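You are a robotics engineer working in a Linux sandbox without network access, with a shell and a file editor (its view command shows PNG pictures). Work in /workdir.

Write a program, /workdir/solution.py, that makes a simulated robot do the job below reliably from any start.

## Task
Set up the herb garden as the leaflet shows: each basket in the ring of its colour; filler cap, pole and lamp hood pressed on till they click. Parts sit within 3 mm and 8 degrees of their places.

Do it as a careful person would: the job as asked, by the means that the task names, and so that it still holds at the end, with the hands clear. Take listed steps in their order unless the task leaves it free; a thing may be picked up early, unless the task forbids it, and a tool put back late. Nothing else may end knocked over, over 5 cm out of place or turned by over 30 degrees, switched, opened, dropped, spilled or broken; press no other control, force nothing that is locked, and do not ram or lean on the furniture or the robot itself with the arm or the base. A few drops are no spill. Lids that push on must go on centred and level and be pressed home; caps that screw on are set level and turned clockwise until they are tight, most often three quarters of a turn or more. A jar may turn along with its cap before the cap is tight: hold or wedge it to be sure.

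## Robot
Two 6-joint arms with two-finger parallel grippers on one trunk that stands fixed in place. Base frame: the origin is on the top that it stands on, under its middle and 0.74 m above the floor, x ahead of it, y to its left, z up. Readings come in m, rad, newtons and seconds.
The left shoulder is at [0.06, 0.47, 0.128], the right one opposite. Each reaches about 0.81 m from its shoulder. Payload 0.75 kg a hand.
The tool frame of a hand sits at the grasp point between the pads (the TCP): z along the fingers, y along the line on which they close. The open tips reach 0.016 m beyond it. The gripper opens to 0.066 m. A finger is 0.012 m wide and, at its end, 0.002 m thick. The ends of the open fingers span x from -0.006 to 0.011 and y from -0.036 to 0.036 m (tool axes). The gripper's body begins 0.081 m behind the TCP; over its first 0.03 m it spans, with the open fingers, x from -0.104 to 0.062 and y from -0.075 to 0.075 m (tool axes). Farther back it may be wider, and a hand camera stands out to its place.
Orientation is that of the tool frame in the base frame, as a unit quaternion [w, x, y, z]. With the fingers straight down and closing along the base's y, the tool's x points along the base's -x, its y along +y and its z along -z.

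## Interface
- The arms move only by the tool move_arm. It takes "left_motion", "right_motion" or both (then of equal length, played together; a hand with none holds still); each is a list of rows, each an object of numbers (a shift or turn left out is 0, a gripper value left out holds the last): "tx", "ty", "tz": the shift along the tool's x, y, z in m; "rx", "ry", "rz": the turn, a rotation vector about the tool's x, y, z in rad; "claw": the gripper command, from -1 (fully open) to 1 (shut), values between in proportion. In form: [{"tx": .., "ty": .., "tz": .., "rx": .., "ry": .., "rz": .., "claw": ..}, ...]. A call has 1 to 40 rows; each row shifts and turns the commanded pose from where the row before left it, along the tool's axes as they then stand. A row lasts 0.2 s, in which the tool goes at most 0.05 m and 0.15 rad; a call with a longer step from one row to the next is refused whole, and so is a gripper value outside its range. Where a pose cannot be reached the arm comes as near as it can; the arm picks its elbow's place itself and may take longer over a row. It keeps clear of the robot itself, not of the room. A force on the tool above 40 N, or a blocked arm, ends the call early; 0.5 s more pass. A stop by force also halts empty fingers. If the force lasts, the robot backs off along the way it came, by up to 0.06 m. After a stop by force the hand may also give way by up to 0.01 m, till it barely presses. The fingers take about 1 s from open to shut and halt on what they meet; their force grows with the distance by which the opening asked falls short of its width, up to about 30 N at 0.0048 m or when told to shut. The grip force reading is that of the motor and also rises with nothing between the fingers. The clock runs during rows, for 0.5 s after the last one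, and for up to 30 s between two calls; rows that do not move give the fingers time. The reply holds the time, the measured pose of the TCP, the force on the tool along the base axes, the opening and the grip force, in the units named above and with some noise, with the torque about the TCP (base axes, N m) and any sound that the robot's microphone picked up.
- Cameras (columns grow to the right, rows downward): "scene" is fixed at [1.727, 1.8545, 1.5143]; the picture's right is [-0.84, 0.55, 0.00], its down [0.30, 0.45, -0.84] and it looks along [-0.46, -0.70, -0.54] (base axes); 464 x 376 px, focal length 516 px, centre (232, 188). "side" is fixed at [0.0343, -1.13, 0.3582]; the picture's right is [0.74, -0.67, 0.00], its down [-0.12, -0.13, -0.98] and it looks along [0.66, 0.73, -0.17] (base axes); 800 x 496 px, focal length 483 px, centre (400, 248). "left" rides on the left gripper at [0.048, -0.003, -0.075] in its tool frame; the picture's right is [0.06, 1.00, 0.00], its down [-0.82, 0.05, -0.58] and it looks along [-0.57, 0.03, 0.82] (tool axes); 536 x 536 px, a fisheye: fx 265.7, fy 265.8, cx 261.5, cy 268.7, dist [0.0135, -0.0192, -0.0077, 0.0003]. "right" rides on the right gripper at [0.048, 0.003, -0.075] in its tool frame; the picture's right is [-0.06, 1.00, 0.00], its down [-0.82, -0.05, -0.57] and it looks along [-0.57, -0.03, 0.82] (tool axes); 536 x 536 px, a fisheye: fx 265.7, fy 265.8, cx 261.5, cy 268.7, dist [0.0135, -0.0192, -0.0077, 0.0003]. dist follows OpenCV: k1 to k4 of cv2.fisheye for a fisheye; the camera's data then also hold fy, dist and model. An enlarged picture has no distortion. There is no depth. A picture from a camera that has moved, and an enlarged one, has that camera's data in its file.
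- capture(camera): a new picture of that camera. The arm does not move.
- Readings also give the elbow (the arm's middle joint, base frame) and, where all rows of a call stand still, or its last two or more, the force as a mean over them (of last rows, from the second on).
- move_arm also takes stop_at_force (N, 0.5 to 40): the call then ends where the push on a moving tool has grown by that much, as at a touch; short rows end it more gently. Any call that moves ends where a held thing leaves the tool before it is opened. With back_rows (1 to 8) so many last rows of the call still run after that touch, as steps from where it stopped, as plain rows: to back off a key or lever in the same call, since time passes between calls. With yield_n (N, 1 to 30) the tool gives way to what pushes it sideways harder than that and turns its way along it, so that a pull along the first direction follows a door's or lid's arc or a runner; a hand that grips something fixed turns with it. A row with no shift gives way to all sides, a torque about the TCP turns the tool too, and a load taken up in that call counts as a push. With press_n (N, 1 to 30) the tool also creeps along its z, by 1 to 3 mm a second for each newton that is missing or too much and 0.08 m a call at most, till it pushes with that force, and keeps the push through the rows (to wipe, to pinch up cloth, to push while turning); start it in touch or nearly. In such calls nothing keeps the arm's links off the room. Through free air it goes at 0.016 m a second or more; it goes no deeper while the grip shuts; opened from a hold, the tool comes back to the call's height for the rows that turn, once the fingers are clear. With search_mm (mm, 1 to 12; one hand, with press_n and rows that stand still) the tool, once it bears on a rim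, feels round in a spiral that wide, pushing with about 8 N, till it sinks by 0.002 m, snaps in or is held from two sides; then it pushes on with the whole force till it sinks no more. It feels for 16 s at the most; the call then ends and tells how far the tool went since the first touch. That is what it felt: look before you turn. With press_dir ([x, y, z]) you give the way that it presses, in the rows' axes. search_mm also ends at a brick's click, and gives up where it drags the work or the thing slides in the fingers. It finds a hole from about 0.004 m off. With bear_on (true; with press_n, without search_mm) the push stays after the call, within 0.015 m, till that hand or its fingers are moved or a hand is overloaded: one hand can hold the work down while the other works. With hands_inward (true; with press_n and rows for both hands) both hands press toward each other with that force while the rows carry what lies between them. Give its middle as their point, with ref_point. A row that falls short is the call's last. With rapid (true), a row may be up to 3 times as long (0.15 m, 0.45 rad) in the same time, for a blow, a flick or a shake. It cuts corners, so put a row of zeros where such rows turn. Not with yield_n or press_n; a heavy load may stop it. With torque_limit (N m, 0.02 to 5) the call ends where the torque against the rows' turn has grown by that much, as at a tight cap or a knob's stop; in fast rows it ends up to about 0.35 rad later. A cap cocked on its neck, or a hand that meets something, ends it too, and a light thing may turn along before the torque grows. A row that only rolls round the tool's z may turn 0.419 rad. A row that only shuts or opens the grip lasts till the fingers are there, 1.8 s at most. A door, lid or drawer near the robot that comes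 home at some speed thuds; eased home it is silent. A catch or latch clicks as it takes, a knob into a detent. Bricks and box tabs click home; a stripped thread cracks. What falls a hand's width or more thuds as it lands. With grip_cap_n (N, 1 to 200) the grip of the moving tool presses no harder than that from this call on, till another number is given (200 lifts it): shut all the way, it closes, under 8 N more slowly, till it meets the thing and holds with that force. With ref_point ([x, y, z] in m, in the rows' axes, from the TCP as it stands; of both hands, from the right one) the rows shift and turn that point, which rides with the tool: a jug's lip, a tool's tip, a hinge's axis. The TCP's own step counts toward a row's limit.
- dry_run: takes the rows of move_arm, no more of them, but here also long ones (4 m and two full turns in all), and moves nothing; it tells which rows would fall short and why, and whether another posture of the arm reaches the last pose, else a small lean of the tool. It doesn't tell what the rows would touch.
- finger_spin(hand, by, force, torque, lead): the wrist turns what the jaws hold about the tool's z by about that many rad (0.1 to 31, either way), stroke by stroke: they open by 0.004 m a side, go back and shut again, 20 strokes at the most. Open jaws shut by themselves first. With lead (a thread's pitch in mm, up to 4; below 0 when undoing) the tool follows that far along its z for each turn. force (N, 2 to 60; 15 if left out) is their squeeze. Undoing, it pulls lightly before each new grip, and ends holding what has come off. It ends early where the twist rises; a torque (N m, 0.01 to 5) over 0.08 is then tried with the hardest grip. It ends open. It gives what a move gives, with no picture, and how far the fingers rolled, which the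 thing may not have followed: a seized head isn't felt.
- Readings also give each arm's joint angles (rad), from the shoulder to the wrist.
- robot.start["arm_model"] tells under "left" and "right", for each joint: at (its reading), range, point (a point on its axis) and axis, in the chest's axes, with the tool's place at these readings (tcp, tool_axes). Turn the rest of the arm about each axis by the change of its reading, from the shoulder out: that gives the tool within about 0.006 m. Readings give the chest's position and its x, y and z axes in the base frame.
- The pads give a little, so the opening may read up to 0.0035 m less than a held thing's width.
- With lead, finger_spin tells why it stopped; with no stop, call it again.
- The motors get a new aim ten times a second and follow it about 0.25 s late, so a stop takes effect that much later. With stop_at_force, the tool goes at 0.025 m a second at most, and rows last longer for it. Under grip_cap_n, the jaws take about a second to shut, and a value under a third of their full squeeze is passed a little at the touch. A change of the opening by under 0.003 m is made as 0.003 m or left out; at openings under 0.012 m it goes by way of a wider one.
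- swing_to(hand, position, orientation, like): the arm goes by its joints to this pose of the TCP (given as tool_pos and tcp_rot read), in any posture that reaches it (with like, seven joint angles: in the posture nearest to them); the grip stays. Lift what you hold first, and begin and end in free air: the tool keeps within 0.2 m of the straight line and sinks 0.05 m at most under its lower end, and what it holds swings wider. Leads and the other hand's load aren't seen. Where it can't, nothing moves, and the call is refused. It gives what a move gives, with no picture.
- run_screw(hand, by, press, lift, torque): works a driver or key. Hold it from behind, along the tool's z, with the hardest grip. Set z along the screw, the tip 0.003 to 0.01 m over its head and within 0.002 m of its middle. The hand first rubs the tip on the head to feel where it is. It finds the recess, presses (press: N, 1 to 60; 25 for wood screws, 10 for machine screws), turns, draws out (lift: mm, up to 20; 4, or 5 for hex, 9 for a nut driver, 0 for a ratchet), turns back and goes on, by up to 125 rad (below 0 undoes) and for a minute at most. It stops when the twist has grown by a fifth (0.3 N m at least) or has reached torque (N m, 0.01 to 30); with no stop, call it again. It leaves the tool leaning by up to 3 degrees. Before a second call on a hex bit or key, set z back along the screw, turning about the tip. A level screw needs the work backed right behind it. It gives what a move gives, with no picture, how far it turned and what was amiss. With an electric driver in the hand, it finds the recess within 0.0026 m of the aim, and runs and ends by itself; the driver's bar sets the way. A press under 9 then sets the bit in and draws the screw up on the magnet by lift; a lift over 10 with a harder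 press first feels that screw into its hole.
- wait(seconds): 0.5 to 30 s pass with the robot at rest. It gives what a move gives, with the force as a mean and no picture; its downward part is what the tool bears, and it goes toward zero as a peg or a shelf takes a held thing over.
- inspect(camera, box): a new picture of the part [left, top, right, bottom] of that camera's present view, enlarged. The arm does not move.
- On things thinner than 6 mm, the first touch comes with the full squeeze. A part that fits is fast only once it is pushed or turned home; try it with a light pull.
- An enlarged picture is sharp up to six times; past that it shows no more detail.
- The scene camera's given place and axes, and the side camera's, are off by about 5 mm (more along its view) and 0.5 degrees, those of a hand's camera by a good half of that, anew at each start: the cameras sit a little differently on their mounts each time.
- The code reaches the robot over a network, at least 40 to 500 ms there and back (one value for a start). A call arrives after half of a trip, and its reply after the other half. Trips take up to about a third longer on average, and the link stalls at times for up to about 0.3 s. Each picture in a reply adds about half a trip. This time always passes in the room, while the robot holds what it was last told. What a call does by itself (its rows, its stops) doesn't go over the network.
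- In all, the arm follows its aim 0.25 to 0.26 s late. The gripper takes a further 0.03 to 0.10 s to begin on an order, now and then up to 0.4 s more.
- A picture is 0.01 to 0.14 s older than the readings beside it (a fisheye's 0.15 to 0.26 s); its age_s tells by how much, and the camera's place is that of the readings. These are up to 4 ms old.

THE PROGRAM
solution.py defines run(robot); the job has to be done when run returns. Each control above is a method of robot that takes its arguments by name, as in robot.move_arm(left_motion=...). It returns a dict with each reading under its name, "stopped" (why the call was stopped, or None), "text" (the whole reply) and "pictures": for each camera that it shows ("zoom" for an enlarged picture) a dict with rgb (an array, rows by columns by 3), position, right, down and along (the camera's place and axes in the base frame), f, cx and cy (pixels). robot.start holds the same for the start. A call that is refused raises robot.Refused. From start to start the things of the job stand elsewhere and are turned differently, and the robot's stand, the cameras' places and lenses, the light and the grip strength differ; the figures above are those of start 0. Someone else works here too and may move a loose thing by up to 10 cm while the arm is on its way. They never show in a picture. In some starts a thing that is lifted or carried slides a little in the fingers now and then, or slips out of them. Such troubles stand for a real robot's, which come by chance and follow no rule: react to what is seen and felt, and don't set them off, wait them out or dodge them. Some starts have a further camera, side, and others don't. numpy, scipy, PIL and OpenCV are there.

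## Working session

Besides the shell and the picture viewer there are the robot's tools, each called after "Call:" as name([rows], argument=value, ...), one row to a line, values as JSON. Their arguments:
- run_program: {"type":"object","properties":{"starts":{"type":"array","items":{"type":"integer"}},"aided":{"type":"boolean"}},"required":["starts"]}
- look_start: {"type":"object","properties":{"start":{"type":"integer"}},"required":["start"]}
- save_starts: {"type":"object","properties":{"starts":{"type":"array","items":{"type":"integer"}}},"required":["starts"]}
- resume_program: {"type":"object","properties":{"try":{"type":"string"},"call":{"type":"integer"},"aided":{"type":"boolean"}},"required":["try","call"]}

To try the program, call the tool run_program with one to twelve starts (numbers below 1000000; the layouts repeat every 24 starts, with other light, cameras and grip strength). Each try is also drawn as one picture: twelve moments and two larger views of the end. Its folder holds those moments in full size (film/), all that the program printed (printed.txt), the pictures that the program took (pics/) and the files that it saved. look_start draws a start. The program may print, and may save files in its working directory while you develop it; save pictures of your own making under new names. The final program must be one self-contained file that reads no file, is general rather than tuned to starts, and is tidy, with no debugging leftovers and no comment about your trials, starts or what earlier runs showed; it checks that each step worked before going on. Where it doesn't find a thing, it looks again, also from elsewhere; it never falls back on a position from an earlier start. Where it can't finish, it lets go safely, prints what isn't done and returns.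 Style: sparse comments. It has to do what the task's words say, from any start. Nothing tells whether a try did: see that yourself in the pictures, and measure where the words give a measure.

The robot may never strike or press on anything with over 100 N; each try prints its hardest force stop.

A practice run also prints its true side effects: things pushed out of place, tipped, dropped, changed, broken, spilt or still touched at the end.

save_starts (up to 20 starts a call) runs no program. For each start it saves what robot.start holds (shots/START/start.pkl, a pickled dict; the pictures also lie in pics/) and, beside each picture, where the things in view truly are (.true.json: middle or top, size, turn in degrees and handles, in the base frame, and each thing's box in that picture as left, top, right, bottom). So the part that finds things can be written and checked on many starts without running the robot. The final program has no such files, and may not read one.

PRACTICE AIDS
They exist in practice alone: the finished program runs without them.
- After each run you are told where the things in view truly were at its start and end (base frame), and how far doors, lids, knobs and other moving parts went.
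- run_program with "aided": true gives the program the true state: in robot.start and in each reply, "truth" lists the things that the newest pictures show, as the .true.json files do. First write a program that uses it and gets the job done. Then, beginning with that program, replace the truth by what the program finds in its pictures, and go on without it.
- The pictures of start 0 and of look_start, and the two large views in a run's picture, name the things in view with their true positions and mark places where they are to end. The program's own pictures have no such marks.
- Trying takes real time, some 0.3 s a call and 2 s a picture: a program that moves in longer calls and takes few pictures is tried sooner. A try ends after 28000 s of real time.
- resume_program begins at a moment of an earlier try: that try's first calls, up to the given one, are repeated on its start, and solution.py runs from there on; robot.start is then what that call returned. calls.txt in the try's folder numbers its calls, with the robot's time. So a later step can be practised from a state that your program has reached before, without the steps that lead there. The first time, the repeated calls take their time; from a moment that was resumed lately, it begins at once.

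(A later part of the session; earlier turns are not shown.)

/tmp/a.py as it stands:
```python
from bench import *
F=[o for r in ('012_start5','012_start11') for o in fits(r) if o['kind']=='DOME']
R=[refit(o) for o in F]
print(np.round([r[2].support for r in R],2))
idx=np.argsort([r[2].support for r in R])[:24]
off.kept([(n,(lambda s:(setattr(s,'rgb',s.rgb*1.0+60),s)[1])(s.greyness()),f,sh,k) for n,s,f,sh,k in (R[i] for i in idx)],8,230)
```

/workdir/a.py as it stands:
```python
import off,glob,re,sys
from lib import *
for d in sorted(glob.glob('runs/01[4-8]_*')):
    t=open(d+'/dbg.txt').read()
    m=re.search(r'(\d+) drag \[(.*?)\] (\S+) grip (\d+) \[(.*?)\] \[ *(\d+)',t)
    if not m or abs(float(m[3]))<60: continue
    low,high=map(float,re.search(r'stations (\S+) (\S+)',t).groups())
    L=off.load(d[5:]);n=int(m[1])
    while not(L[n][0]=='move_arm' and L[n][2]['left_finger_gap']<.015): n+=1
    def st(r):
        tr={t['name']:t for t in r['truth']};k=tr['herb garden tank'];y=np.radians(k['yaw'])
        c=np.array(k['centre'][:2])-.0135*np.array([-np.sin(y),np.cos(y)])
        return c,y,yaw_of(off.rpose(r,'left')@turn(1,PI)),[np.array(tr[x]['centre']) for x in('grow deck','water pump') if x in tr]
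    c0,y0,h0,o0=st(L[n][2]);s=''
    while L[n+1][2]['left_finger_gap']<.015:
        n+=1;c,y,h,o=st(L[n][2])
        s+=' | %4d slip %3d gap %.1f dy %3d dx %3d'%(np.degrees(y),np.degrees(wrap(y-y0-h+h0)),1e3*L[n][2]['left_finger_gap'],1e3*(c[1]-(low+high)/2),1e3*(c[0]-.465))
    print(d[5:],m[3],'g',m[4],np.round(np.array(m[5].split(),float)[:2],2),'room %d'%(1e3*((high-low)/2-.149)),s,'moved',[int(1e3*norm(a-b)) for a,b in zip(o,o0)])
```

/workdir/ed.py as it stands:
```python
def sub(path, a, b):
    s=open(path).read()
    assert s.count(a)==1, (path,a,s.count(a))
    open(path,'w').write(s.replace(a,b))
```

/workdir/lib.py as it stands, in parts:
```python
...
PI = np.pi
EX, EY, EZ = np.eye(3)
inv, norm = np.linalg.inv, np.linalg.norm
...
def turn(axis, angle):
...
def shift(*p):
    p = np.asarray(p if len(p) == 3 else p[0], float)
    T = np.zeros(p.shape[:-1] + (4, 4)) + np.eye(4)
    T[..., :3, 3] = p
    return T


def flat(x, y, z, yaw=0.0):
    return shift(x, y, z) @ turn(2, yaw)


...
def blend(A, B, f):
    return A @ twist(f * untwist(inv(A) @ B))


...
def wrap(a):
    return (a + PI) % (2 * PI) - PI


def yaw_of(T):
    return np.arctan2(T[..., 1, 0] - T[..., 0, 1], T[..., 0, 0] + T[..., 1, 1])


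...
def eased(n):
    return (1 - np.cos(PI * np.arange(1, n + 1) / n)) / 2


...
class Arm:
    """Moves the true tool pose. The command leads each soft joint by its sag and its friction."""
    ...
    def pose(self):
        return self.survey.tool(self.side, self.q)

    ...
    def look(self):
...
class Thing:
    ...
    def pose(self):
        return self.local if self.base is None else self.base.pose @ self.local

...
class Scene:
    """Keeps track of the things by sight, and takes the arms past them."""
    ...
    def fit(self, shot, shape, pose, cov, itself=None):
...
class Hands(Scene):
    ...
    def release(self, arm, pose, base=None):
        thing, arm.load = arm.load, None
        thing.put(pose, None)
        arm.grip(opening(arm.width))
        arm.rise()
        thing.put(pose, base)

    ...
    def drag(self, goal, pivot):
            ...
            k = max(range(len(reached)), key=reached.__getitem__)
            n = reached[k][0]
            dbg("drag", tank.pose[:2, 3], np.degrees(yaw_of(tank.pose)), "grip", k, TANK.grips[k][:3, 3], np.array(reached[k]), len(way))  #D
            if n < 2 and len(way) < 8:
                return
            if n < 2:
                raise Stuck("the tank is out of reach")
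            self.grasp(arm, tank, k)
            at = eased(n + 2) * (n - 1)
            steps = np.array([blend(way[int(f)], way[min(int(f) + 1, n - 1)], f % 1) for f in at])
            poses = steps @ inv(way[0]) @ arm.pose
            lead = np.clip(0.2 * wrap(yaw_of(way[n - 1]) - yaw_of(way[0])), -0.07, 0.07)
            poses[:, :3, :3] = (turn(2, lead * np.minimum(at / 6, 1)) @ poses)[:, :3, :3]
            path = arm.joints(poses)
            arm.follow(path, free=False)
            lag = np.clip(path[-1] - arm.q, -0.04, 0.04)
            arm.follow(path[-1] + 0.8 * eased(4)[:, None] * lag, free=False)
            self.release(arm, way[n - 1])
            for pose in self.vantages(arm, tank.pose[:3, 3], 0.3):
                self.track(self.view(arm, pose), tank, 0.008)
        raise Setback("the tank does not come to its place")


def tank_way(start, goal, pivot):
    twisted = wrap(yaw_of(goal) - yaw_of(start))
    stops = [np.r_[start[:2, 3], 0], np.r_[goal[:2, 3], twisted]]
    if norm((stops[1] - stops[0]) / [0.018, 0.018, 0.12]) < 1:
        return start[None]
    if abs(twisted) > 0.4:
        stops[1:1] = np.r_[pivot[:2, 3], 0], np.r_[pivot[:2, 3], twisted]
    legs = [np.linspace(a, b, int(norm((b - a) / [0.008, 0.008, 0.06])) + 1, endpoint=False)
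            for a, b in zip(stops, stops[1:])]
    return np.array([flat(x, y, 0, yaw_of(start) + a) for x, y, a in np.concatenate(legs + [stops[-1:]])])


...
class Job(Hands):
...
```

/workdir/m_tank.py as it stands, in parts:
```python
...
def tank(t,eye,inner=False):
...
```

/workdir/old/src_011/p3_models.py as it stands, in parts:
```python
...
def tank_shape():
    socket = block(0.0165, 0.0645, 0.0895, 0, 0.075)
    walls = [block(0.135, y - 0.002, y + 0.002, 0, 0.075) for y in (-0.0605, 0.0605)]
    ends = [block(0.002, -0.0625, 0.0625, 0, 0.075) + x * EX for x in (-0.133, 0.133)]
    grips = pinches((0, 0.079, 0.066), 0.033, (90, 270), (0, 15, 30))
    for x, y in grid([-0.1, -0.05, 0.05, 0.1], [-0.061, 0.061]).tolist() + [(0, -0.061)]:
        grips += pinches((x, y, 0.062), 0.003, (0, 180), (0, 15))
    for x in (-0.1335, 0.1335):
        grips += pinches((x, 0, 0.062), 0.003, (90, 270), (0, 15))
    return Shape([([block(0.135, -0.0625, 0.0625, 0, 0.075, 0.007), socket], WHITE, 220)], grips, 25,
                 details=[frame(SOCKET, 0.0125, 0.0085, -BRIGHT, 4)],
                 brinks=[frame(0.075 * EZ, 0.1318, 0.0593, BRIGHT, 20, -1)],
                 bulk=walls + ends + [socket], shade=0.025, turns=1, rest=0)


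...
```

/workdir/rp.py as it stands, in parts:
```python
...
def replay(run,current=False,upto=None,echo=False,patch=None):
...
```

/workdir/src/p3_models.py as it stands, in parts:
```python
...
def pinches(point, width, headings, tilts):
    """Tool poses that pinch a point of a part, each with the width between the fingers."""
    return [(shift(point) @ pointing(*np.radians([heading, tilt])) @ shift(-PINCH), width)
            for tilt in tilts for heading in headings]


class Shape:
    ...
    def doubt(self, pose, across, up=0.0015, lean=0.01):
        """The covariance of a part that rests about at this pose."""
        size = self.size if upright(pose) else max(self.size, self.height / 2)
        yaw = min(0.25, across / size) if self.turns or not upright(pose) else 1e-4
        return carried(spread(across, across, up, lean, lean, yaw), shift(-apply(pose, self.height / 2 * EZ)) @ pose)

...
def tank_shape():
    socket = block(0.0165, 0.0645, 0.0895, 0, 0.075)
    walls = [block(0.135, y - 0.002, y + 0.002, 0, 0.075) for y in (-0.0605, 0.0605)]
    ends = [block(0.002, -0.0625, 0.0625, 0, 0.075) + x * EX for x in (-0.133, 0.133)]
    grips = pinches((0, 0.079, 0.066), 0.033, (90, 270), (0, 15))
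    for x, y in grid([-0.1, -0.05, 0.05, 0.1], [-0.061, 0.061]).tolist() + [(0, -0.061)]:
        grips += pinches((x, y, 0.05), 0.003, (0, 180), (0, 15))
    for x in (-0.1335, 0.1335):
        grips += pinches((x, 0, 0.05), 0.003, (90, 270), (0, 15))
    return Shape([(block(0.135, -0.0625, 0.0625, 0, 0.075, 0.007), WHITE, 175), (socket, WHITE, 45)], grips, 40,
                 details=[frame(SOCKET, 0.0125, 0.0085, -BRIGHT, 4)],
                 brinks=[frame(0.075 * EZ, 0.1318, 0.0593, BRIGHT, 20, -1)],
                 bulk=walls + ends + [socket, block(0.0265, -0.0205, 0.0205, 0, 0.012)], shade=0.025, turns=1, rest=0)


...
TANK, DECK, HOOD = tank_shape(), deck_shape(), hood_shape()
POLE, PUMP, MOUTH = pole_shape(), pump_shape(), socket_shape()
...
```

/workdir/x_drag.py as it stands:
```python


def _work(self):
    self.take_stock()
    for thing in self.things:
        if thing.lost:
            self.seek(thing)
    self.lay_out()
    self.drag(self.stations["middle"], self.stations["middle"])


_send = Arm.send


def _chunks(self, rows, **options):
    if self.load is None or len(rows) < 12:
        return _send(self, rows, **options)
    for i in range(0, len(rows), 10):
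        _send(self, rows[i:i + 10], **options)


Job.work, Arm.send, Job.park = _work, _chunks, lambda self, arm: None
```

View /workdir/runs/018_start50/pics/058_left.png

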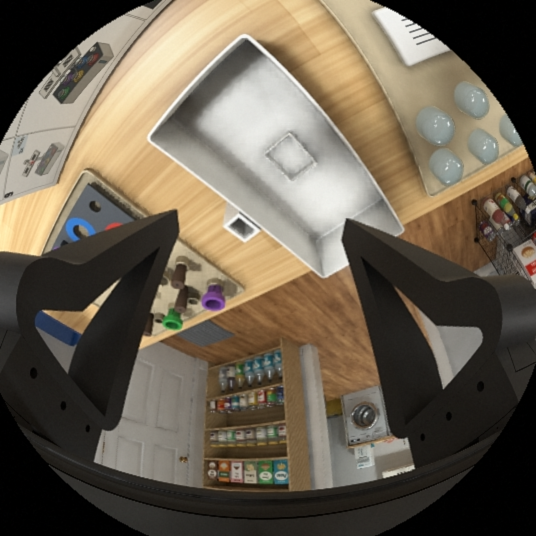

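Call:
run_program(starts=[50,29,38,32,35,49], aided=true)

```text
start 50: the program ran to its end; ended at 135 s after 75 calls; force stops 0; side effects: none; picture: runs/019_start50/film.png
truly, at the start (base frame, m): herb garden tank middle [0.502, 0.111, 0.038], turned -174.0 degrees; water pump middle [0.512, 0.448, 0.025], turned 175.0 degrees; grow deck middle [0.415, -0.226, 0.018], turned 91.0 degrees; green seed basket middle [0.62, -0.222, 0.026], turned 91.0 degrees; peat cone middle [0.605, -0.292, 0.029], turned 121.0 degrees; sprouting dome middle [0.618, 0.302, 0.021], turned 92.0 degrees; yellow seed basket middle [0.546, -0.281, 0.026], turned 91.0 degrees; peat cone middle [0.589, -0.157, 0.029], turned 44.0 degrees; sprouting dome middle [0.616, 0.377, 0.021], turned 92.0 degrees; red seed basket middle [0.595, -0.337, 0.026], turned 175.0 degrees; peat cone middle [0.547, -0.339, 0.029], turned 91.0 degrees; sprouting dome middle [0.613, 0.452, 0.021], turned 92.0 degrees; purple seed basket middle [0.618, -0.106, 0.026], turned 91.0 degrees; peat cone middle [0.545, -0.223, 0.029], turned 91.0 degrees; sprouting dome middle [0.553, 0.303, 0.021], turned 84.0 degrees; blue seed basket middle [0.518, -0.162, 0.026], turned -60.0 degrees
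truly, at the end (base frame, m): herb garden tank middle [0.451, 0.105, 0.038], turned 3.0 degrees; water pump middle [0.512, 0.448, 0.025], turned 175.0 degrees; grow deck middle [0.415, -0.226, 0.018], turned 91.0 degrees; green seed basket middle [0.62, -0.222, 0.026], turned 91.0 degrees; peat cone middle [0.605, -0.292, 0.029], turned 121.0 degrees; sprouting dome middle [0.618, 0.302, 0.021], turned 92.0 degrees; yellow seed basket middle [0.546, -0.281, 0.026], turned 91.0 degrees; peat cone middle [0.589, -0.157, 0.029], turned 44.0 degrees; sprouting dome middle [0.616, 0.377, 0.021], turned 92.0 degrees; red seed basket middle [0.595, -0.337, 0.026], turned 175.0 degrees; peat cone middle [0.547, -0.339, 0.029], turned 91.0 degrees; sprouting dome middle [0.613, 0.452, 0.021], turned 92.0 degrees; purple seed basket middle [0.618, -0.106, 0.026], turned 91.0 degrees; peat cone middle [0.545, -0.223, 0.029], turned 91.0 degrees; sprouting dome middle [0.553, 0.303, 0.021], turned 84.0 degrees; blue seed basket middle [0.518, -0.162, 0.026], turned -60.0 degrees
cpu 45 calls 76

start 29: the program ran to its end; ended at 118 s after 69 calls; force stops 0; side effects: none; picture: runs/019_start29/film.png
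truly, at the start (base frame, m): herb garden tank middle [0.478, 0.076, 0.038], turned -8.0 degrees; water pump middle [0.527, 0.431, 0.025], turned 93.0 degrees; grow deck middle [0.405, -0.235, 0.018], turned 95.0 degrees; green seed basket middle [0.61, -0.219, 0.026], turned 95.0 degrees; peat cone middle [0.614, -0.277, 0.029], turned 95.0 degrees; sprouting dome middle [0.621, 0.303, 0.021], turned 179.0 degrees; yellow seed basket middle [0.512, -0.285, 0.026], turned -82.0 degrees; peat cone middle [0.636, -0.164, 0.029], turned -126.0 degrees; sprouting dome middle [0.606, 0.366, 0.021], turned 93.0 degrees; red seed basket middle [0.619, -0.335, 0.026], turned 95.0 degrees; peat cone middle [0.544, -0.341, 0.029], turned 95.0 degrees; sprouting dome middle [0.602, 0.44, 0.021], turned 93.0 degrees; purple seed basket middle [0.601, -0.103, 0.026], turned 95.0 degrees; peat cone middle [0.535, -0.225, 0.029], turned 95.0 degrees; sprouting dome middle [0.536, 0.286, 0.021], turned 93.0 degrees; blue seed basket middle [0.561, -0.162, 0.026], turned -173.0 degrees
truly, at the end (base frame, m): herb garden tank middle [0.469, 0.098, 0.038], turned 1.0 degrees; water pump middle [0.527, 0.431, 0.025], turned 93.0 degrees; grow deck middle [0.405, -0.235, 0.018], turned 95.0 degrees; green seed basket middle [0.61, -0.219, 0.026], turned 95.0 degrees; peat cone middle [0.614, -0.277, 0.029], turned 95.0 degrees; sprouting dome middle [0.621, 0.303, 0.021], turned 179.0 degrees; yellow seed basket middle [0.512, -0.285, 0.026], turned -82.0 degrees; peat cone middle [0.636, -0.164, 0.029], turned -126.0 degrees; sprouting dome middle [0.606, 0.366, 0.021], turned 93.0 degrees; red seed basket middle [0.619, -0.335, 0.026], turned 95.0 degrees; peat cone middle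 [0.544, -0.341, 0.029], turned 95.0 degrees; sprouting dome middle [0.602, 0.44, 0.021], turned 93.0 degrees; purple seed basket middle [0.601, -0.103, 0.026], turned 95.0 degrees; peat cone middle [0.535, -0.225, 0.029], turned 95.0 degrees; sprouting dome middle [0.536, 0.286, 0.021], turned 93.0 degrees; blue seed basket middle [0.561, -0.162, 0.026], turned -173.0 degrees
cpu 45 calls 70

start 38: the program ran to its end; ended at 137 s after 73 calls; force stops 0; side effects: none; picture: runs/019_start38/film.png
truly, at the start (base frame, m): herb garden tank middle [0.485, 0.064, 0.038], turned 160.0 degrees; water pump middle [0.543, 0.472, 0.025], turned 89.0 degrees; grow deck middle [0.418, -0.221, 0.018], turned 89.0 degrees; green seed basket middle [0.648, -0.239, 0.026], turned 30.0 degrees; peat cone middle [0.622, -0.283, 0.029], turned 89.0 degrees; sprouting dome middle [0.6, 0.302, 0.021], turned 85.0 degrees; yellow seed basket middle [0.547, -0.282, 0.026], turned 89.0 degrees; peat cone middle [0.649, -0.189, 0.029], turned -84.0 degrees; sprouting dome middle [0.608, 0.377, 0.021], turned 85.0 degrees; red seed basket middle [0.62, -0.341, 0.026], turned 89.0 degrees; peat cone middle [0.545, -0.34, 0.029], turned 89.0 degrees; sprouting dome middle [0.628, 0.436, 0.021], turned -97.0 degrees; purple seed basket middle [0.625, -0.109, 0.026], turned 89.0 degrees; peat cone middle [0.572, -0.223, 0.029], turned -121.0 degrees; sprouting dome middle [0.509, 0.302, 0.021], turned 53.0 degrees; blue seed basket middle [0.549, -0.166, 0.026], turned 89.0 degrees
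truly, at the end (base frame, m): herb garden tank middle [0.486, 0.079, 0.038], turned 71.0 degrees; water pump middle [0.543, 0.472, 0.025], turned 89.0 degrees; grow deck middle [0.418, -0.221, 0.018], turned 89.0 degrees; green seed basket middle [0.648, -0.239, 0.026], turned 30.0 degrees; peat cone middle [0.621, -0.284, 0.029], turned 89.0 degrees; sprouting dome middle [0.6, 0.302, 0.021], turned 85.0 degrees; yellow seed basket middle [0.546, -0.282, 0.026], turned 89.0 degrees; peat cone middle [0.648, -0.189, 0.029], turned -84.0 degrees; sprouting dome middle [0.608, 0.377, 0.021], turned 85.0 degrees; red seed basket middle [0.62, -0.342, 0.026], turned 89.0 degrees; peat cone middle [0.545, -0.34, 0.029], turned 89.0 degrees; sprouting dome middle [0.628, 0.436, 0.021], turned -97.0 degrees; purple seed basket middle [0.625, -0.11, 0.026], turned 89.0 degrees; peat cone middle [0.572, -0.224, 0.029], turned -121.0 degrees; sprouting dome middle [0.509, 0.302, 0.021], turned 53.0 degrees; blue seed basket middle [0.549, -0.166, 0.026], turned 89.0 degrees
Stopped: the tank is not where it was. Not done: pump, deck, baskets, cones, domes, filler cap, pole, lamp hood.
cpu 46 calls 74

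start 32: the program ran to its end; ended at 171 s after 109 calls; force stops 0; side effects: none; picture: runs/019_start32/film.png
truly, at the start (base frame, m): herb garden tank middle [0.532, 0.076, 0.038], turned -160.0 degrees; water pump middle [0.523, 0.455, 0.025], turned 91.0 degrees; grow deck middle [0.416, -0.225, 0.018], turned 92.0 degrees; green seed basket middle [0.621, -0.219, 0.026], turned 92.0 degrees; peat cone middle [0.602, -0.287, 0.029], turned -62.0 degrees; sprouting dome middle [0.601, 0.312, 0.021], turned 91.0 degrees; yellow seed basket middle [0.548, -0.279, 0.026], turned 92.0 degrees; peat cone middle [0.62, -0.161, 0.029], turned 92.0 degrees; sprouting dome middle [0.599, 0.387, 0.021], turned 91.0 degrees; red seed basket middle [0.625, -0.335, 0.026], turned 92.0 degrees; peat cone middle [0.511, -0.339, 0.029], turned 64.0 degrees; sprouting dome middle [0.597, 0.462, 0.021], turned 91.0 degrees; purple seed basket middle [0.618, -0.103, 0.026], turned 92.0 degrees; peat cone middle [0.546, -0.221, 0.029], turned 92.0 degrees; sprouting dome middle [0.526, 0.31, 0.021], turned 91.0 degrees; blue seed basket middle [0.545, -0.163, 0.026], turned 92.0 degrees
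truly, at the end (base frame, m): herb garden tank middle [0.464, 0.104, 0.038], turned -2.0 degrees; water pump middle [0.523, 0.455, 0.025], turned 91.0 degrees; grow deck middle [0.416, -0.225, 0.018], turned 92.0 degrees; green seed basket middle [0.621, -0.219, 0.026], turned 92.0 degrees; peat cone middle [0.602, -0.287, 0.029], turned -62.0 degrees; sprouting dome middle [0.601, 0.312, 0.021], turned 91.0 degrees; yellow seed basket middle [0.548, -0.279, 0.026], turned 92.0 degrees; peat cone middle [0.62, -0.161, 0.029], turned 92.0 degrees; sprouting dome middle [0.599, 0.387, 0.021], turned 91.0 degrees; red seed basket middle [0.625, -0.335, 0.026], turned 92.0 degrees; peat cone middle [0.511, -0.339, 0.029], turned 64.0 degrees; sprouting dome middle [0.597, 0.462, 0.021], turned 91.0 degrees; purple seed basket middle [0.618, -0.103, 0.026], turned 92.0 degrees; peat cone middle [0.546, -0.221, 0.029], turned 92.0 degrees; sprouting dome middle [0.526, 0.31, 0.021], turned 91.0 degrees; blue seed basket middle [0.545, -0.163, 0.026], turned 92.0 degrees
cpu 50 calls 110

start 35: the program ran to its end; ended at 143 s after 89 calls; force stops 0; side effects: none; picture: runs/019_start35/film.png
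truly, at the start (base frame, m): herb garden tank middle [0.475, 0.072, 0.038], turned 171.0 degrees; water pump middle [0.499, 0.486, 0.025], turned -162.0 degrees; grow deck middle [0.412, -0.217, 0.018], turned 90.0 degrees; green seed basket middle [0.617, -0.217, 0.026], turned 90.0 degrees; peat cone middle [0.617, -0.275, 0.029], turned 90.0 degrees; sprouting dome middle [0.604, 0.323, 0.021], turned 90.0 degrees; yellow seed basket middle [0.542, -0.275, 0.026], turned 90.0 degrees; peat cone middle [0.617, -0.159, 0.029], turned 90.0 degrees; sprouting dome middle [0.604, 0.398, 0.021], turned 90.0 degrees; red seed basket middle [0.617, -0.333, 0.026], turned 90.0 degrees; peat cone middle [0.542, -0.333, 0.029], turned 90.0 degrees; sprouting dome middle [0.603, 0.473, 0.021], turned 90.0 degrees; purple seed basket middle [0.617, -0.101, 0.026], turned 90.0 degrees; peat cone middle [0.542, -0.217, 0.029], turned 90.0 degrees; sprouting dome middle [0.529, 0.322, 0.021], turned 90.0 degrees; blue seed basket middle [0.542, -0.159, 0.026], turned 90.0 degrees
truly, at the end (base frame, m): herb garden tank middle [0.46, 0.116, 0.038], turned -2.0 degrees; water pump middle [0.499, 0.486, 0.025], turned -162.0 degrees; grow deck middle [0.412, -0.217, 0.018], turned 90.0 degrees; green seed basket middle [0.617, -0.217, 0.026], turned 90.0 degrees; peat cone middle [0.617, -0.275, 0.029], turned 90.0 degrees; sprouting dome middle [0.604, 0.323, 0.021], turned 90.0 degrees; yellow seed basket middle [0.542, -0.275, 0.026], turned 90.0 degrees; peat cone middle [0.617, -0.159, 0.029], turned 90.0 degrees; sprouting dome middle [0.604, 0.398, 0.021], turned 90.0 degrees; red seed basket middle [0.617, -0.333, 0.026], turned 90.0 degrees; peat cone middle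 [0.542, -0.333, 0.029], turned 90.0 degrees; sprouting dome middle [0.603, 0.473, 0.021], turned 90.0 degrees; purple seed basket middle [0.617, -0.101, 0.026], turned 90.0 degrees; peat cone middle [0.542, -0.217, 0.029], turned 90.0 degrees; sprouting dome middle [0.529, 0.322, 0.021], turned 90.0 degrees; blue seed basket middle [0.542, -0.159, 0.026], turned 90.0 degrees
cpu 46 calls 90

start 49: the program ran to its end; ended at 146 s after 76 calls; force stops 0; side effects: none; picture: runs/019_start49/film.png
truly, at the start (base frame, m): herb garden tank middle [0.502, 0.09, 0.038], turned 147.0 degrees; water pump middle [0.536, 0.472, 0.025], turned 86.0 degrees; grow deck middle [0.405, -0.225, 0.018], turned 90.0 degrees; green seed basket middle [0.61, -0.225, 0.026], turned 90.0 degrees; peat cone middle [0.644, -0.292, 0.029], turned 67.0 degrees; sprouting dome middle [0.6, 0.322, 0.021], turned 86.0 degrees; yellow seed basket middle [0.535, -0.283, 0.026], turned 90.0 degrees; peat cone middle [0.61, -0.167, 0.029], turned 90.0 degrees; sprouting dome middle [0.606, 0.396, 0.021], turned 86.0 degrees; red seed basket middle [0.61, -0.341, 0.026], turned 90.0 degrees; peat cone middle [0.535, -0.341, 0.029], turned 90.0 degrees; sprouting dome middle [0.614, 0.461, 0.021], turned -113.0 degrees; purple seed basket middle [0.61, -0.109, 0.026], turned 90.0 degrees; peat cone middle [0.535, -0.225, 0.029], turned 90.0 degrees; sprouting dome middle [0.497, 0.321, 0.021], turned 90.0 degrees; blue seed basket middle [0.535, -0.167, 0.026], turned 90.0 degrees
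truly, at the end (base frame, m): herb garden tank middle [0.461, 0.116, 0.038], turned -2.0 degrees; water pump middle [0.536, 0.472, 0.025], turned 86.0 degrees; grow deck middle [0.405, -0.225, 0.018], turned 90.0 degrees; green seed basket middle [0.61, -0.225, 0.026], turned 90.0 degrees; peat cone middle [0.644, -0.292, 0.029], turned 67.0 degrees; sprouting dome middle [0.6, 0.322, 0.021], turned 86.0 degrees; yellow seed basket middle [0.535, -0.283, 0.026], turned 90.0 degrees; peat cone middle [0.61, -0.167, 0.029], turned 90.0 degrees; sprouting dome middle [0.606, 0.396, 0.021], turned 86.0 degrees; red seed basket middle [0.61, -0.341, 0.026], turned 90.0 degrees; peat cone middle [0.535, -0.341, 0.029], turned 90.0 degrees; sprouting dome middle [0.614, 0.461, 0.021], turned -113.0 degrees; purple seed basket middle [0.61, -0.109, 0.026], turned 90.0 degrees; peat cone middle [0.535, -0.225, 0.029], turned 90.0 degrees; sprouting dome middle [0.497, 0.321, 0.021], turned 90.0 degrees; blue seed basket middle [0.535, -0.167, 0.026], turned 90.0 degrees
cpu 47 calls 77
```

```bash
cd /workdir && export OMP_NUM_THREADS=1 && sed -i "s#runs/01\[4-8\]_\*#runs/'+sys.argv[1]+'_*#; s#' | %4d slip %3d gap %.1f dy %3d dx %3d'#' |%d s%d g%.1f y%d x%d'#" a.py && python3 a.py 019; grep -v "trim\|travel" runs/019_start38/dbg.txt | sed -n '/stations/,$p' | cut -c1-200 | head -20
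```

```text
019_start32 -161 g 22 [ 0.05 -0.06] room 28  |-156 s0 g3.0 y12 x37 |-128 s-1 g2.7 y3 x-1 |-91 s-13 g5.7 y-5 x12 |-54 s-13 g5.7 y0 x13 |-39 s-9 g4.6 y5 x10 |-36 s-7 g3.8 y6 x9 moved [0, 0]
019_start35 171 g 47 [ 0.13 -0.  ] room 32  |167 s0 g2.7 y-3 x-3 |136 s10 g5.5 y8 x0 |90 s12 g5.9 y3 x14 |50 s12 g5.5 y-7 x7 |31 s7 g3.9 y-2 x-6 |26 s2 g3.1 y8 x-9 moved [0, 0]
019_start38 160 g 45 [ 0.13 -0.  ] room 25  |157 s1 g2.9 y2 x-3 |126 s14 g6.2 y21 x18 |88 s19 g7.5 y4 x42 |73 s21 g8.8 y-7 x50 |72 s22 g9.2 y-9 x39 moved [0, 0]
019_start49 146 g 25 [0.05 0.06] room 35  |146 s0 g2.9 y13 x24 |125 s13 g5.7 y18 x1 |79 s17 g6.6 y13 x12 |32 s13 g5.9 y1 x11 |6 s8 g4.4 y3 x7 |-1 s1 g2.9 y9 x0 |-2 s0 g2.6 y11 x-4 moved [0, 0]
019_start50 -174 g 38 [ 0.   -0.06] room 25  |-170 s0 g2.9 y31 x28 |-154 s-3 g3.6 y5 x-2 |-117 s-14 g6.1 y-1 x-9 |-63 s-10 g4.7 y-3 x-9 |-27 s-13 g5.8 y-4 x-6 |-2 s-5 g3.6 y1 x-10 |2 s-2 g2.9 y3 x-12 |3 s-1 g2.9 y3 x-13 moved [0, 0]
  52 stations -0.088 0.261
  52 drag [0.4968 0.0722] 160 grip 45 [ 0.1335 -0.003   0.058 ] [38.      0.0042] 54
  57   fit tank 0.954 0.405 [-0.3  0.3 -0.3 -0.8  1.   0.1]
  60   fit tank 0.944 0.42 [-0.3 -0.  -0.4 -1.5  1.7  0.2]
  60   at grasp [-0.4  0.6  1.  -0.2 -2.8  1.7] -0.984
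  61   gap 0.0026 0.003
  73   fit tank 0.273 0.861 [-1.8 21.8  0.3 -3.8  3.7 29. ]
  73 STOPPED the tank is not where it was Traceback (most recent call last):
  File "solution.py", line 1763, in run
    job.work()
    ~~~~~~~~^^
  File "solution.py", line 1887, in _work
    self.drag(self.stations["middle"], self.stations["middle"])
    ~~~~~~~~~^^^^^^^^^^^^^^^^^^^^^^^^^^^^^^^^^^^^^^^^^^^^^^^^^^
  File "solution.py", line 1442, in drag
    self.track(self.view(arm, pose), tank, 0.008)
    ~~~~~~~~~~^^^^^^^^^^^^^^^^^^^^^^^^^^^^^^^^^^^
  File "solution.py", line 1226, in track
    raise Setback(f"the {thing.name} is not where it was")
<run_path>.Setback: the tank is not where it was
```

```bash
cd /workdir && export OMP_NUM_THREADS=1 && python3 - <<'EOF'
from ed import sub
sub('src/p3_models.py','grips += pinches((x, y, 0.05), 0.003','grips += pinches((x, y, 0.062), 0.003')
sub('src/p3_models.py','grips += pinches((x, 0, 0.05), 0.003','grips += pinches((x, 0, 0.062), 0.003')
sub('src/p6_hands.py','''            at = eased(n + 2) * (n - 1)
            steps = np.array([blend(way[int(f)], way[min(int(f) + 1, n - 1)], f % 1) for f in at])
            poses = steps @ inv(way[0]) @ arm.pose
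            lead = np.clip(0.2 * wrap(yaw_of(way[n - 1]) - yaw_of(way[0])), -0.07, 0.07)
            poses[:, :3, :3] = (turn(2, lead * np.minimum(at / 6, 1)) @ poses)[:, :3, :3]
            path = arm.joints(poses)
            arm.follow(path, free=False)
            lag = np.clip(path[-1] - arm.q, -0.04, 0.04)
            arm.follow(path[-1] + 0.8 * eased(4)[:, None] * lag, free=False)
            self.release(arm, way[n - 1])
''','''            self.release(arm, slide(arm, way[:n]))
''')
sub('src/p6_hands.py','''def tank_way(start''','''def slide(arm, way):
    """Leads the held tank along a way, and gives its pose at the end.

    In a turn it trails by as much as it prises the fingers apart; the hand then keeps its middle clear of the trays.
    """
    n, grip = len(way), inv(way[0]) @ arm.pose
    at = eased(n + 2) * (n - 1)
    steps = np.array([blend(way[int(f)], way[min(int(f) + 1, n - 1)], f % 1) for f in at])
    lead = np.clip(0.2 * wrap(yaw_of(way[-1]) - yaw_of(way[0])), -0.07, 0.07)
    poses = steps @ grip
    poses[:, :3, :3] = (turn(2, lead * np.minimum(at / 6, 1)) @ poses)[:, :3, :3]
    for part in np.array_split(np.arange(len(at)), n // 6 + 1):
        trail = np.sign(lead) * np.clip((arm.gap - arm.width - 0.0005) / 0.0155, 0, 0.4)
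        trailing = steps[part] @ shift(grip[:3, 3]) @ turn(2, -trail) @ shift(-grip[:3, 3])
        back = shift((steps[part] - trailing)[:, :3, 3] * EY)
        path = arm.joints(back @ poses[part])
        arm.follow(path, free=False)
    lag = np.clip(path[-1] - arm.q, -0.04, 0.04)
    arm.follow(path[-1] + 0.8 * eased(4)[:, None] * lag, free=False)
    return back[-1] @ trailing[-1]


def tank_way(start''')
sub('x_drag.py','Job.work, Arm.send, Job.park = _work, _chunks,','Job.work, Job.park = _work,')
EOF
python3 build.py dev.py x_drag.py && cp solution.py old/020.py
cat > b.py <<'EOF'
from lib import *
class A:
    gap=width=.0027
    def __init__(s,T): s.pose=T;s.k=0;s.q=np.zeros(6)
    def joints(s,T): s.last=T;return np.zeros((len(T),6))
    def follow(s,p,**k):
        s.k+=1;s.gap=.0079 if s.k>1 else .0027
        print(len(p),s.last[-1,:3,3].round(3),np.degrees(yaw_of(s.last[-1]@turn(1,PI))).round())
way=tank_way(flat(.5099,.1232,0,np.radians(-174)),flat(.465,.09,0),flat(.465,.09,0))
T=slide(A(way[0]@TANK.grips[12]),way);print(T[:3,3],np.degrees(yaw_of(T)))
EOF
python3 b.py
```

```text
6 [0.542 0.182 0.07 ] -173.0
6 [0.516 0.164 0.07 ] -170.0
6 [0.487 0.154 0.07 ] -155.0
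6 [0.451 0.166 0.07 ] -128.0
6 [0.415 0.161 0.07 ] -98.0
6 [0.392 0.136 0.07 ] -68.0
6 [0.389 0.102 0.07 ] -40.0
5 [0.397 0.076 0.07 ] -20.0
5 [0.409 0.057 0.07 ] -5.0
5 [0.418 0.046 0.07 ] 4.0
5 [0.418 0.046 0.07 ] 4.0
4 [0.418 0.046 0.07 ] 4.0
[0.4811 0.09   0.    ] -17.37355894912822
```

```bash
cd /workdir && grep -H "landmark tank" runs/01[4-9]_*/dbg.txt | sed 's#runs/##; s#/dbg.txt: *[0-9]* *landmark tank##' | awk '{printf "%s  ", $0; if (NR%2==0) print ""}' | tr -d ' ' | sed 's/\]0/] 0/g' | cut -c1-150 | head -40
```

```text
014_start10[(0.94,0.91),(0.88,0.86),(0.58,0.87),(0.28,0.74)] 014_start12[(0.99,0.85),(0.6,0.82),(0.41,0.73),(0.82,0.85)]
014_start13[(0.99,0.9),(0.87,0.84),(0.27,0.82),(0.46,0.72)] 014_start14[(0.99,1.0),(0.66,0.77),(0.67,0.8),(0.79,1.0)]
014_start15[(0.93,0.94),(0.89,0.87),(0.29,0.75),(0.26,0.91)] 014_start16[(0.97,0.93),(0.88,0.84),(0.48,0.78),(0.5,0.78)]
014_start17[(0.97,0.91),(0.53,0.72),(0.5,0.86),(0.57,0.92)] 014_start18[(0.99,0.87),(0.57,0.87),(0.64,0.89),(0.63,0.93)]
014_start19[(0.99,0.91),(0.61,0.93),(0.44,0.88),(0.63,0.93)] 014_start20[(0.95,0.83),(0.97,0.95),(0.58,0.64),(0.34,0.88)]
014_start21[(0.94,0.93),(0.81,0.93),(0.53,0.78),(0.55,0.8)] 014_start9[(0.99,0.8),(0.96,0.95),(0.39,0.9),(0.99,0.8)]
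015_start11[(0.97,0.91),(0.82,1.0),(0.55,0.72),(0.64,1.0)] 015_start14[(0.99,1.0),(0.56,0.76),(0.69,0.8),(0.8,1.0)]
015_start15[(0.95,0.94),(0.89,0.87),(0.53,0.8),(0.95,0.94)] 015_start18[(1.0,0.88),(0.72,0.87),(0.64,0.89),(0.52,0.86)]
015_start19[(1.0,0.9),(0.61,0.91),(0.45,0.84),(0.35,0.69)] 015_start22[(0.92,0.87),(0.57,0.85),(0.83,0.87),(0.61,0.8)]
015_start23[(1.0,0.92),(0.85,1.0),(0.49,0.92),(0.58,0.71)] 015_start5[(0.86,0.84),(0.9,0.96),(0.56,0.75),(0.21,0.9)]
016_start24[(0.97,0.97),(0.88,0.91),(0.57,0.83),(0.53,0.77)] 016_start25[(0.99,0.98),(0.83,0.98),(0.42,0.76),(0.58,0.65)]
016_start26[(1.0,0.92),(0.69,0.91),(0.69,0.67),(0.63,0.88)] 016_start27[(0.99,0.89),(0.3,0.83),(0.34,0.76),(0.51,0.85)]
016_start28[(0.96,0.91),(0.86,0.85),(0.3,0.87),(0.33,0.74)] 016_start29[(0.63,0.96),(0.95,0.86),(0.6,0.77),(0.61,0.88)]
016_start30[(0.96,1.0),(0.86,0.96),(0.49,0.77),(0.6,0.78)] 016_start31[(0.69,0.66),(0.94,0.87),(0.51,0.84),(0.28,0.95)]
017_start32[(0.93,0.83),(0.81,0.84),(0.59,0.74),(0.69,0.75)] 017_start33[(0.92,0.85),(0.96,0.96),(0.56,0.78),(0.96,0.96)]
017_start34[(0.95,0.91),(0.9,0.85),(0.33,0.78),(0.48,0.91)] 017_start35[(0.98,0.93),(0.84,0.99),(0.55,0.73),(0.47,0.92)]
017_start36[(0.98,0.84),(0.8,0.84),(0.47,0.81),(0.98,0.84)] 017_start37[(0.98,0.92),(0.49,0.73),(0.43,0.76),(0.88,0.84)]
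017_start38[(0.99,0.98),(0.6,0.75),(0.68,0.76),(0.81,1.0)] 017_start39[(0.92,0.94),(0.85,0.9),(0.32,0.94),(0.38,0.75)]
017_start40[(0.97,0.92),(0.88,0.85),(0.56,0.79),(0.53,0.76)] 017_start41[(0.89,0.91),(0.59,0.71),(0.77,0.91),(0.55,0.86)]
017_start42[(0.99,0.89),(0.5,0.86),(0.59,0.84),(0.4,0.92)] 017_start43[(1.0,0.91),(0.8,0.92),(0.62,0.93),(0.3,0.7)]
018_start44[(0.97,0.83),(0.62,0.66),(0.99,0.96),(0.5,0.77)] 018_start45[(0.93,0.92),(0.78,0.92),(0.55,0.84),(0.94,0.92)]
018_start46[(0.93,0.89),(0.81,0.89),(0.53,0.79),(0.52,0.76)] 018_start47[(0.96,0.97),(0.84,1.0),(0.63,0.61),(0.47,0.92)]
018_start48[(0.97,0.95),(0.63,0.92),(0.88,0.9),(0.49,0.75)] 018_start49[(1.0,1.0),(0.82,1.0),(0.49,0.78),(0.5,0.77)]
018_start50[(1.0,0.93),(0.58,0.78),(0.79,0.93),(0.56,0.86)] 018_start51[(0.99,0.88),(0.34,0.75),(0.34,0.78),(0.6,0.87)]
019_start29[(0.85,0.85),(0.99,0.96),(0.54,0.74),(0.56,0.77)] 019_start32[(0.8,0.83),(0.93,0.82),(0.58,0.74),(0.58,0.76)]
019_start35[(0.99,0.91),(0.84,0.97),(0.54,0.73),(0.47,0.77)] 019_start38[(1.0,0.97),(0.66,0.74),(0.73,0.77),(0.83,1.0)]
019_start49[(0.99,0.99),(0.81,0.98),(0.49,0.77),(0.62,0.64)] 019_start50[(1.0,0.93),(0.78,0.93),(0.44,0.74),(0.54,0.87)]
```

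```bash
cd /workdir && export OMP_NUM_THREADS=1 && cat > b.py <<'EOF'
import rp,sys,glob,numpy as np
class Done(BaseException): pass
runs=[r[5:] for r in sorted(glob.glob('runs/01[6-9]_*'))][int(sys.argv[1])::2]
for run in runs:
    S=[]
    def patch(m):
        m.KEPT=None;m.print=lambda *a:None;look=m.Arm.look
        def l(self):
            S.append(look(self));return S[-1]
        m.Arm.look=l
        def discover(self,*a,**k):
            out=[]
            for T in (self.tank.pose,self.tank.pose@m.turn(2,m.PI)):
                P=T@m.shift(m.SOCKET)
                F=[self.fit(s,m.MOUTH,P,m.MOUTH.doubt(P,.001),self.tank) for s in [S[5]]+S[10:13]]
                out.append(' '.join('%.2f'%(f.support*f.share) for f in F))
            print(run,' | '.join(out),flush=True);raise Done
        m.Scene.discover=discover
    try: rp.replay(run,upto=70,patch=patch)
    except Done: pass
EOF
time (python3 b.py 0 > /tmp/o0 & python3 b.py 1 > /tmp/o1; wait); sort /tmp/o0 /tmp/o1
```

```text
016_start24 1.00 0.88 0.88 0.95 | 0.28 0.09 0.20 0.17
016_start25 0.97 0.94 0.92 1.00 | 0.39 0.14 0.25 0.12
016_start26 0.95 1.00 0.89 1.00 | 0.41 0.20 0.30 0.36
016_start27 0.73 0.98 1.00 0.94 | 0.14 0.11 0.52 0.14
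016_start28 0.83 0.83 0.94 0.91 | 0.14 0.17 0.00 0.23
016_start29 0.19 0.20 0.31 0.39 | 0.66 0.91 1.00 0.89
016_start30 0.62 0.91 0.17 1.00 | 0.12 0.30 0.47 0.22
016_start31 0.73 0.88 0.89 1.00 | 0.25 0.36 0.28 0.23
017_start32 1.00 0.80 0.52 0.53 | 0.28 0.20 0.23 0.34
017_start33 0.94 0.91 0.80 0.89 | 0.53 0.02 0.09 0.27
017_start34 0.97 0.98 1.00 0.91 | 0.58 0.09 0.17 0.23
017_start35 0.97 0.52 0.81 1.00 | 0.41 0.19 0.34 0.19
017_start36 0.67 0.91 0.89 0.92 | 0.12 0.38 0.34 0.08
017_start37 0.95 1.00 1.00 0.98 | 0.16 0.14 0.25 0.25
017_start38 0.95 0.94 1.00 1.00 | 0.34 0.22 0.28 0.14
017_start39 0.91 0.91 0.92 0.97 | 0.42 0.09 0.00 0.19
017_start40 0.00 0.84 0.89 0.67 | 0.17 0.17 0.05 0.23
017_start41 0.66 0.78 0.64 0.47 | 0.17 0.52 0.09 0.44
017_start42 0.92 1.00 0.97 1.00 | 0.41 0.31 0.25 0.08
017_start43 0.75 1.00 1.00 0.92 | 0.23 0.20 0.47 0.09
018_start44 0.77 0.89 0.59 0.98 | 0.14 0.00 0.31 0.19
018_start45 0.78 0.77 0.91 0.91 | 0.20 0.25 0.41 0.20
018_start46 0.19 0.97 1.00 0.95 | 0.17 0.33 0.23 0.14
018_start47 0.70 0.81 0.00 0.98 | 0.27 0.11 0.27 0.19
018_start48 1.00 0.89 0.91 1.00 | 0.25 0.12 0.44 0.22
018_start49 1.00 1.00 0.88 1.00 | 0.45 0.19 0.31 0.14
018_start50 0.95 1.00 0.78 1.00 | 0.47 0.00 0.27 0.22
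018_start51 0.70 0.91 1.00 0.92 | 0.25 0.17 0.52 0.16
019_start29 0.58 0.94 1.00 0.95 | 0.17 0.11 0.34 0.31
019_start32 1.00 0.78 0.56 0.45 | 0.22 0.31 0.19 0.23
019_start35 1.00 0.56 0.83 1.00 | 0.44 0.23 0.36 0.14
019_start38 0.91 0.88 1.00 1.00 | 0.42 0.22 0.38 0.16
019_start49 1.00 0.97 0.88 1.00 | 0.47 0.17 0.30 0.16
019_start50 0.98 1.00 0.77 1.00 | 0.36 0.00 0.30 0.16
real	2m21.180s
user	4m34.512s
sys	0m2.567s
```

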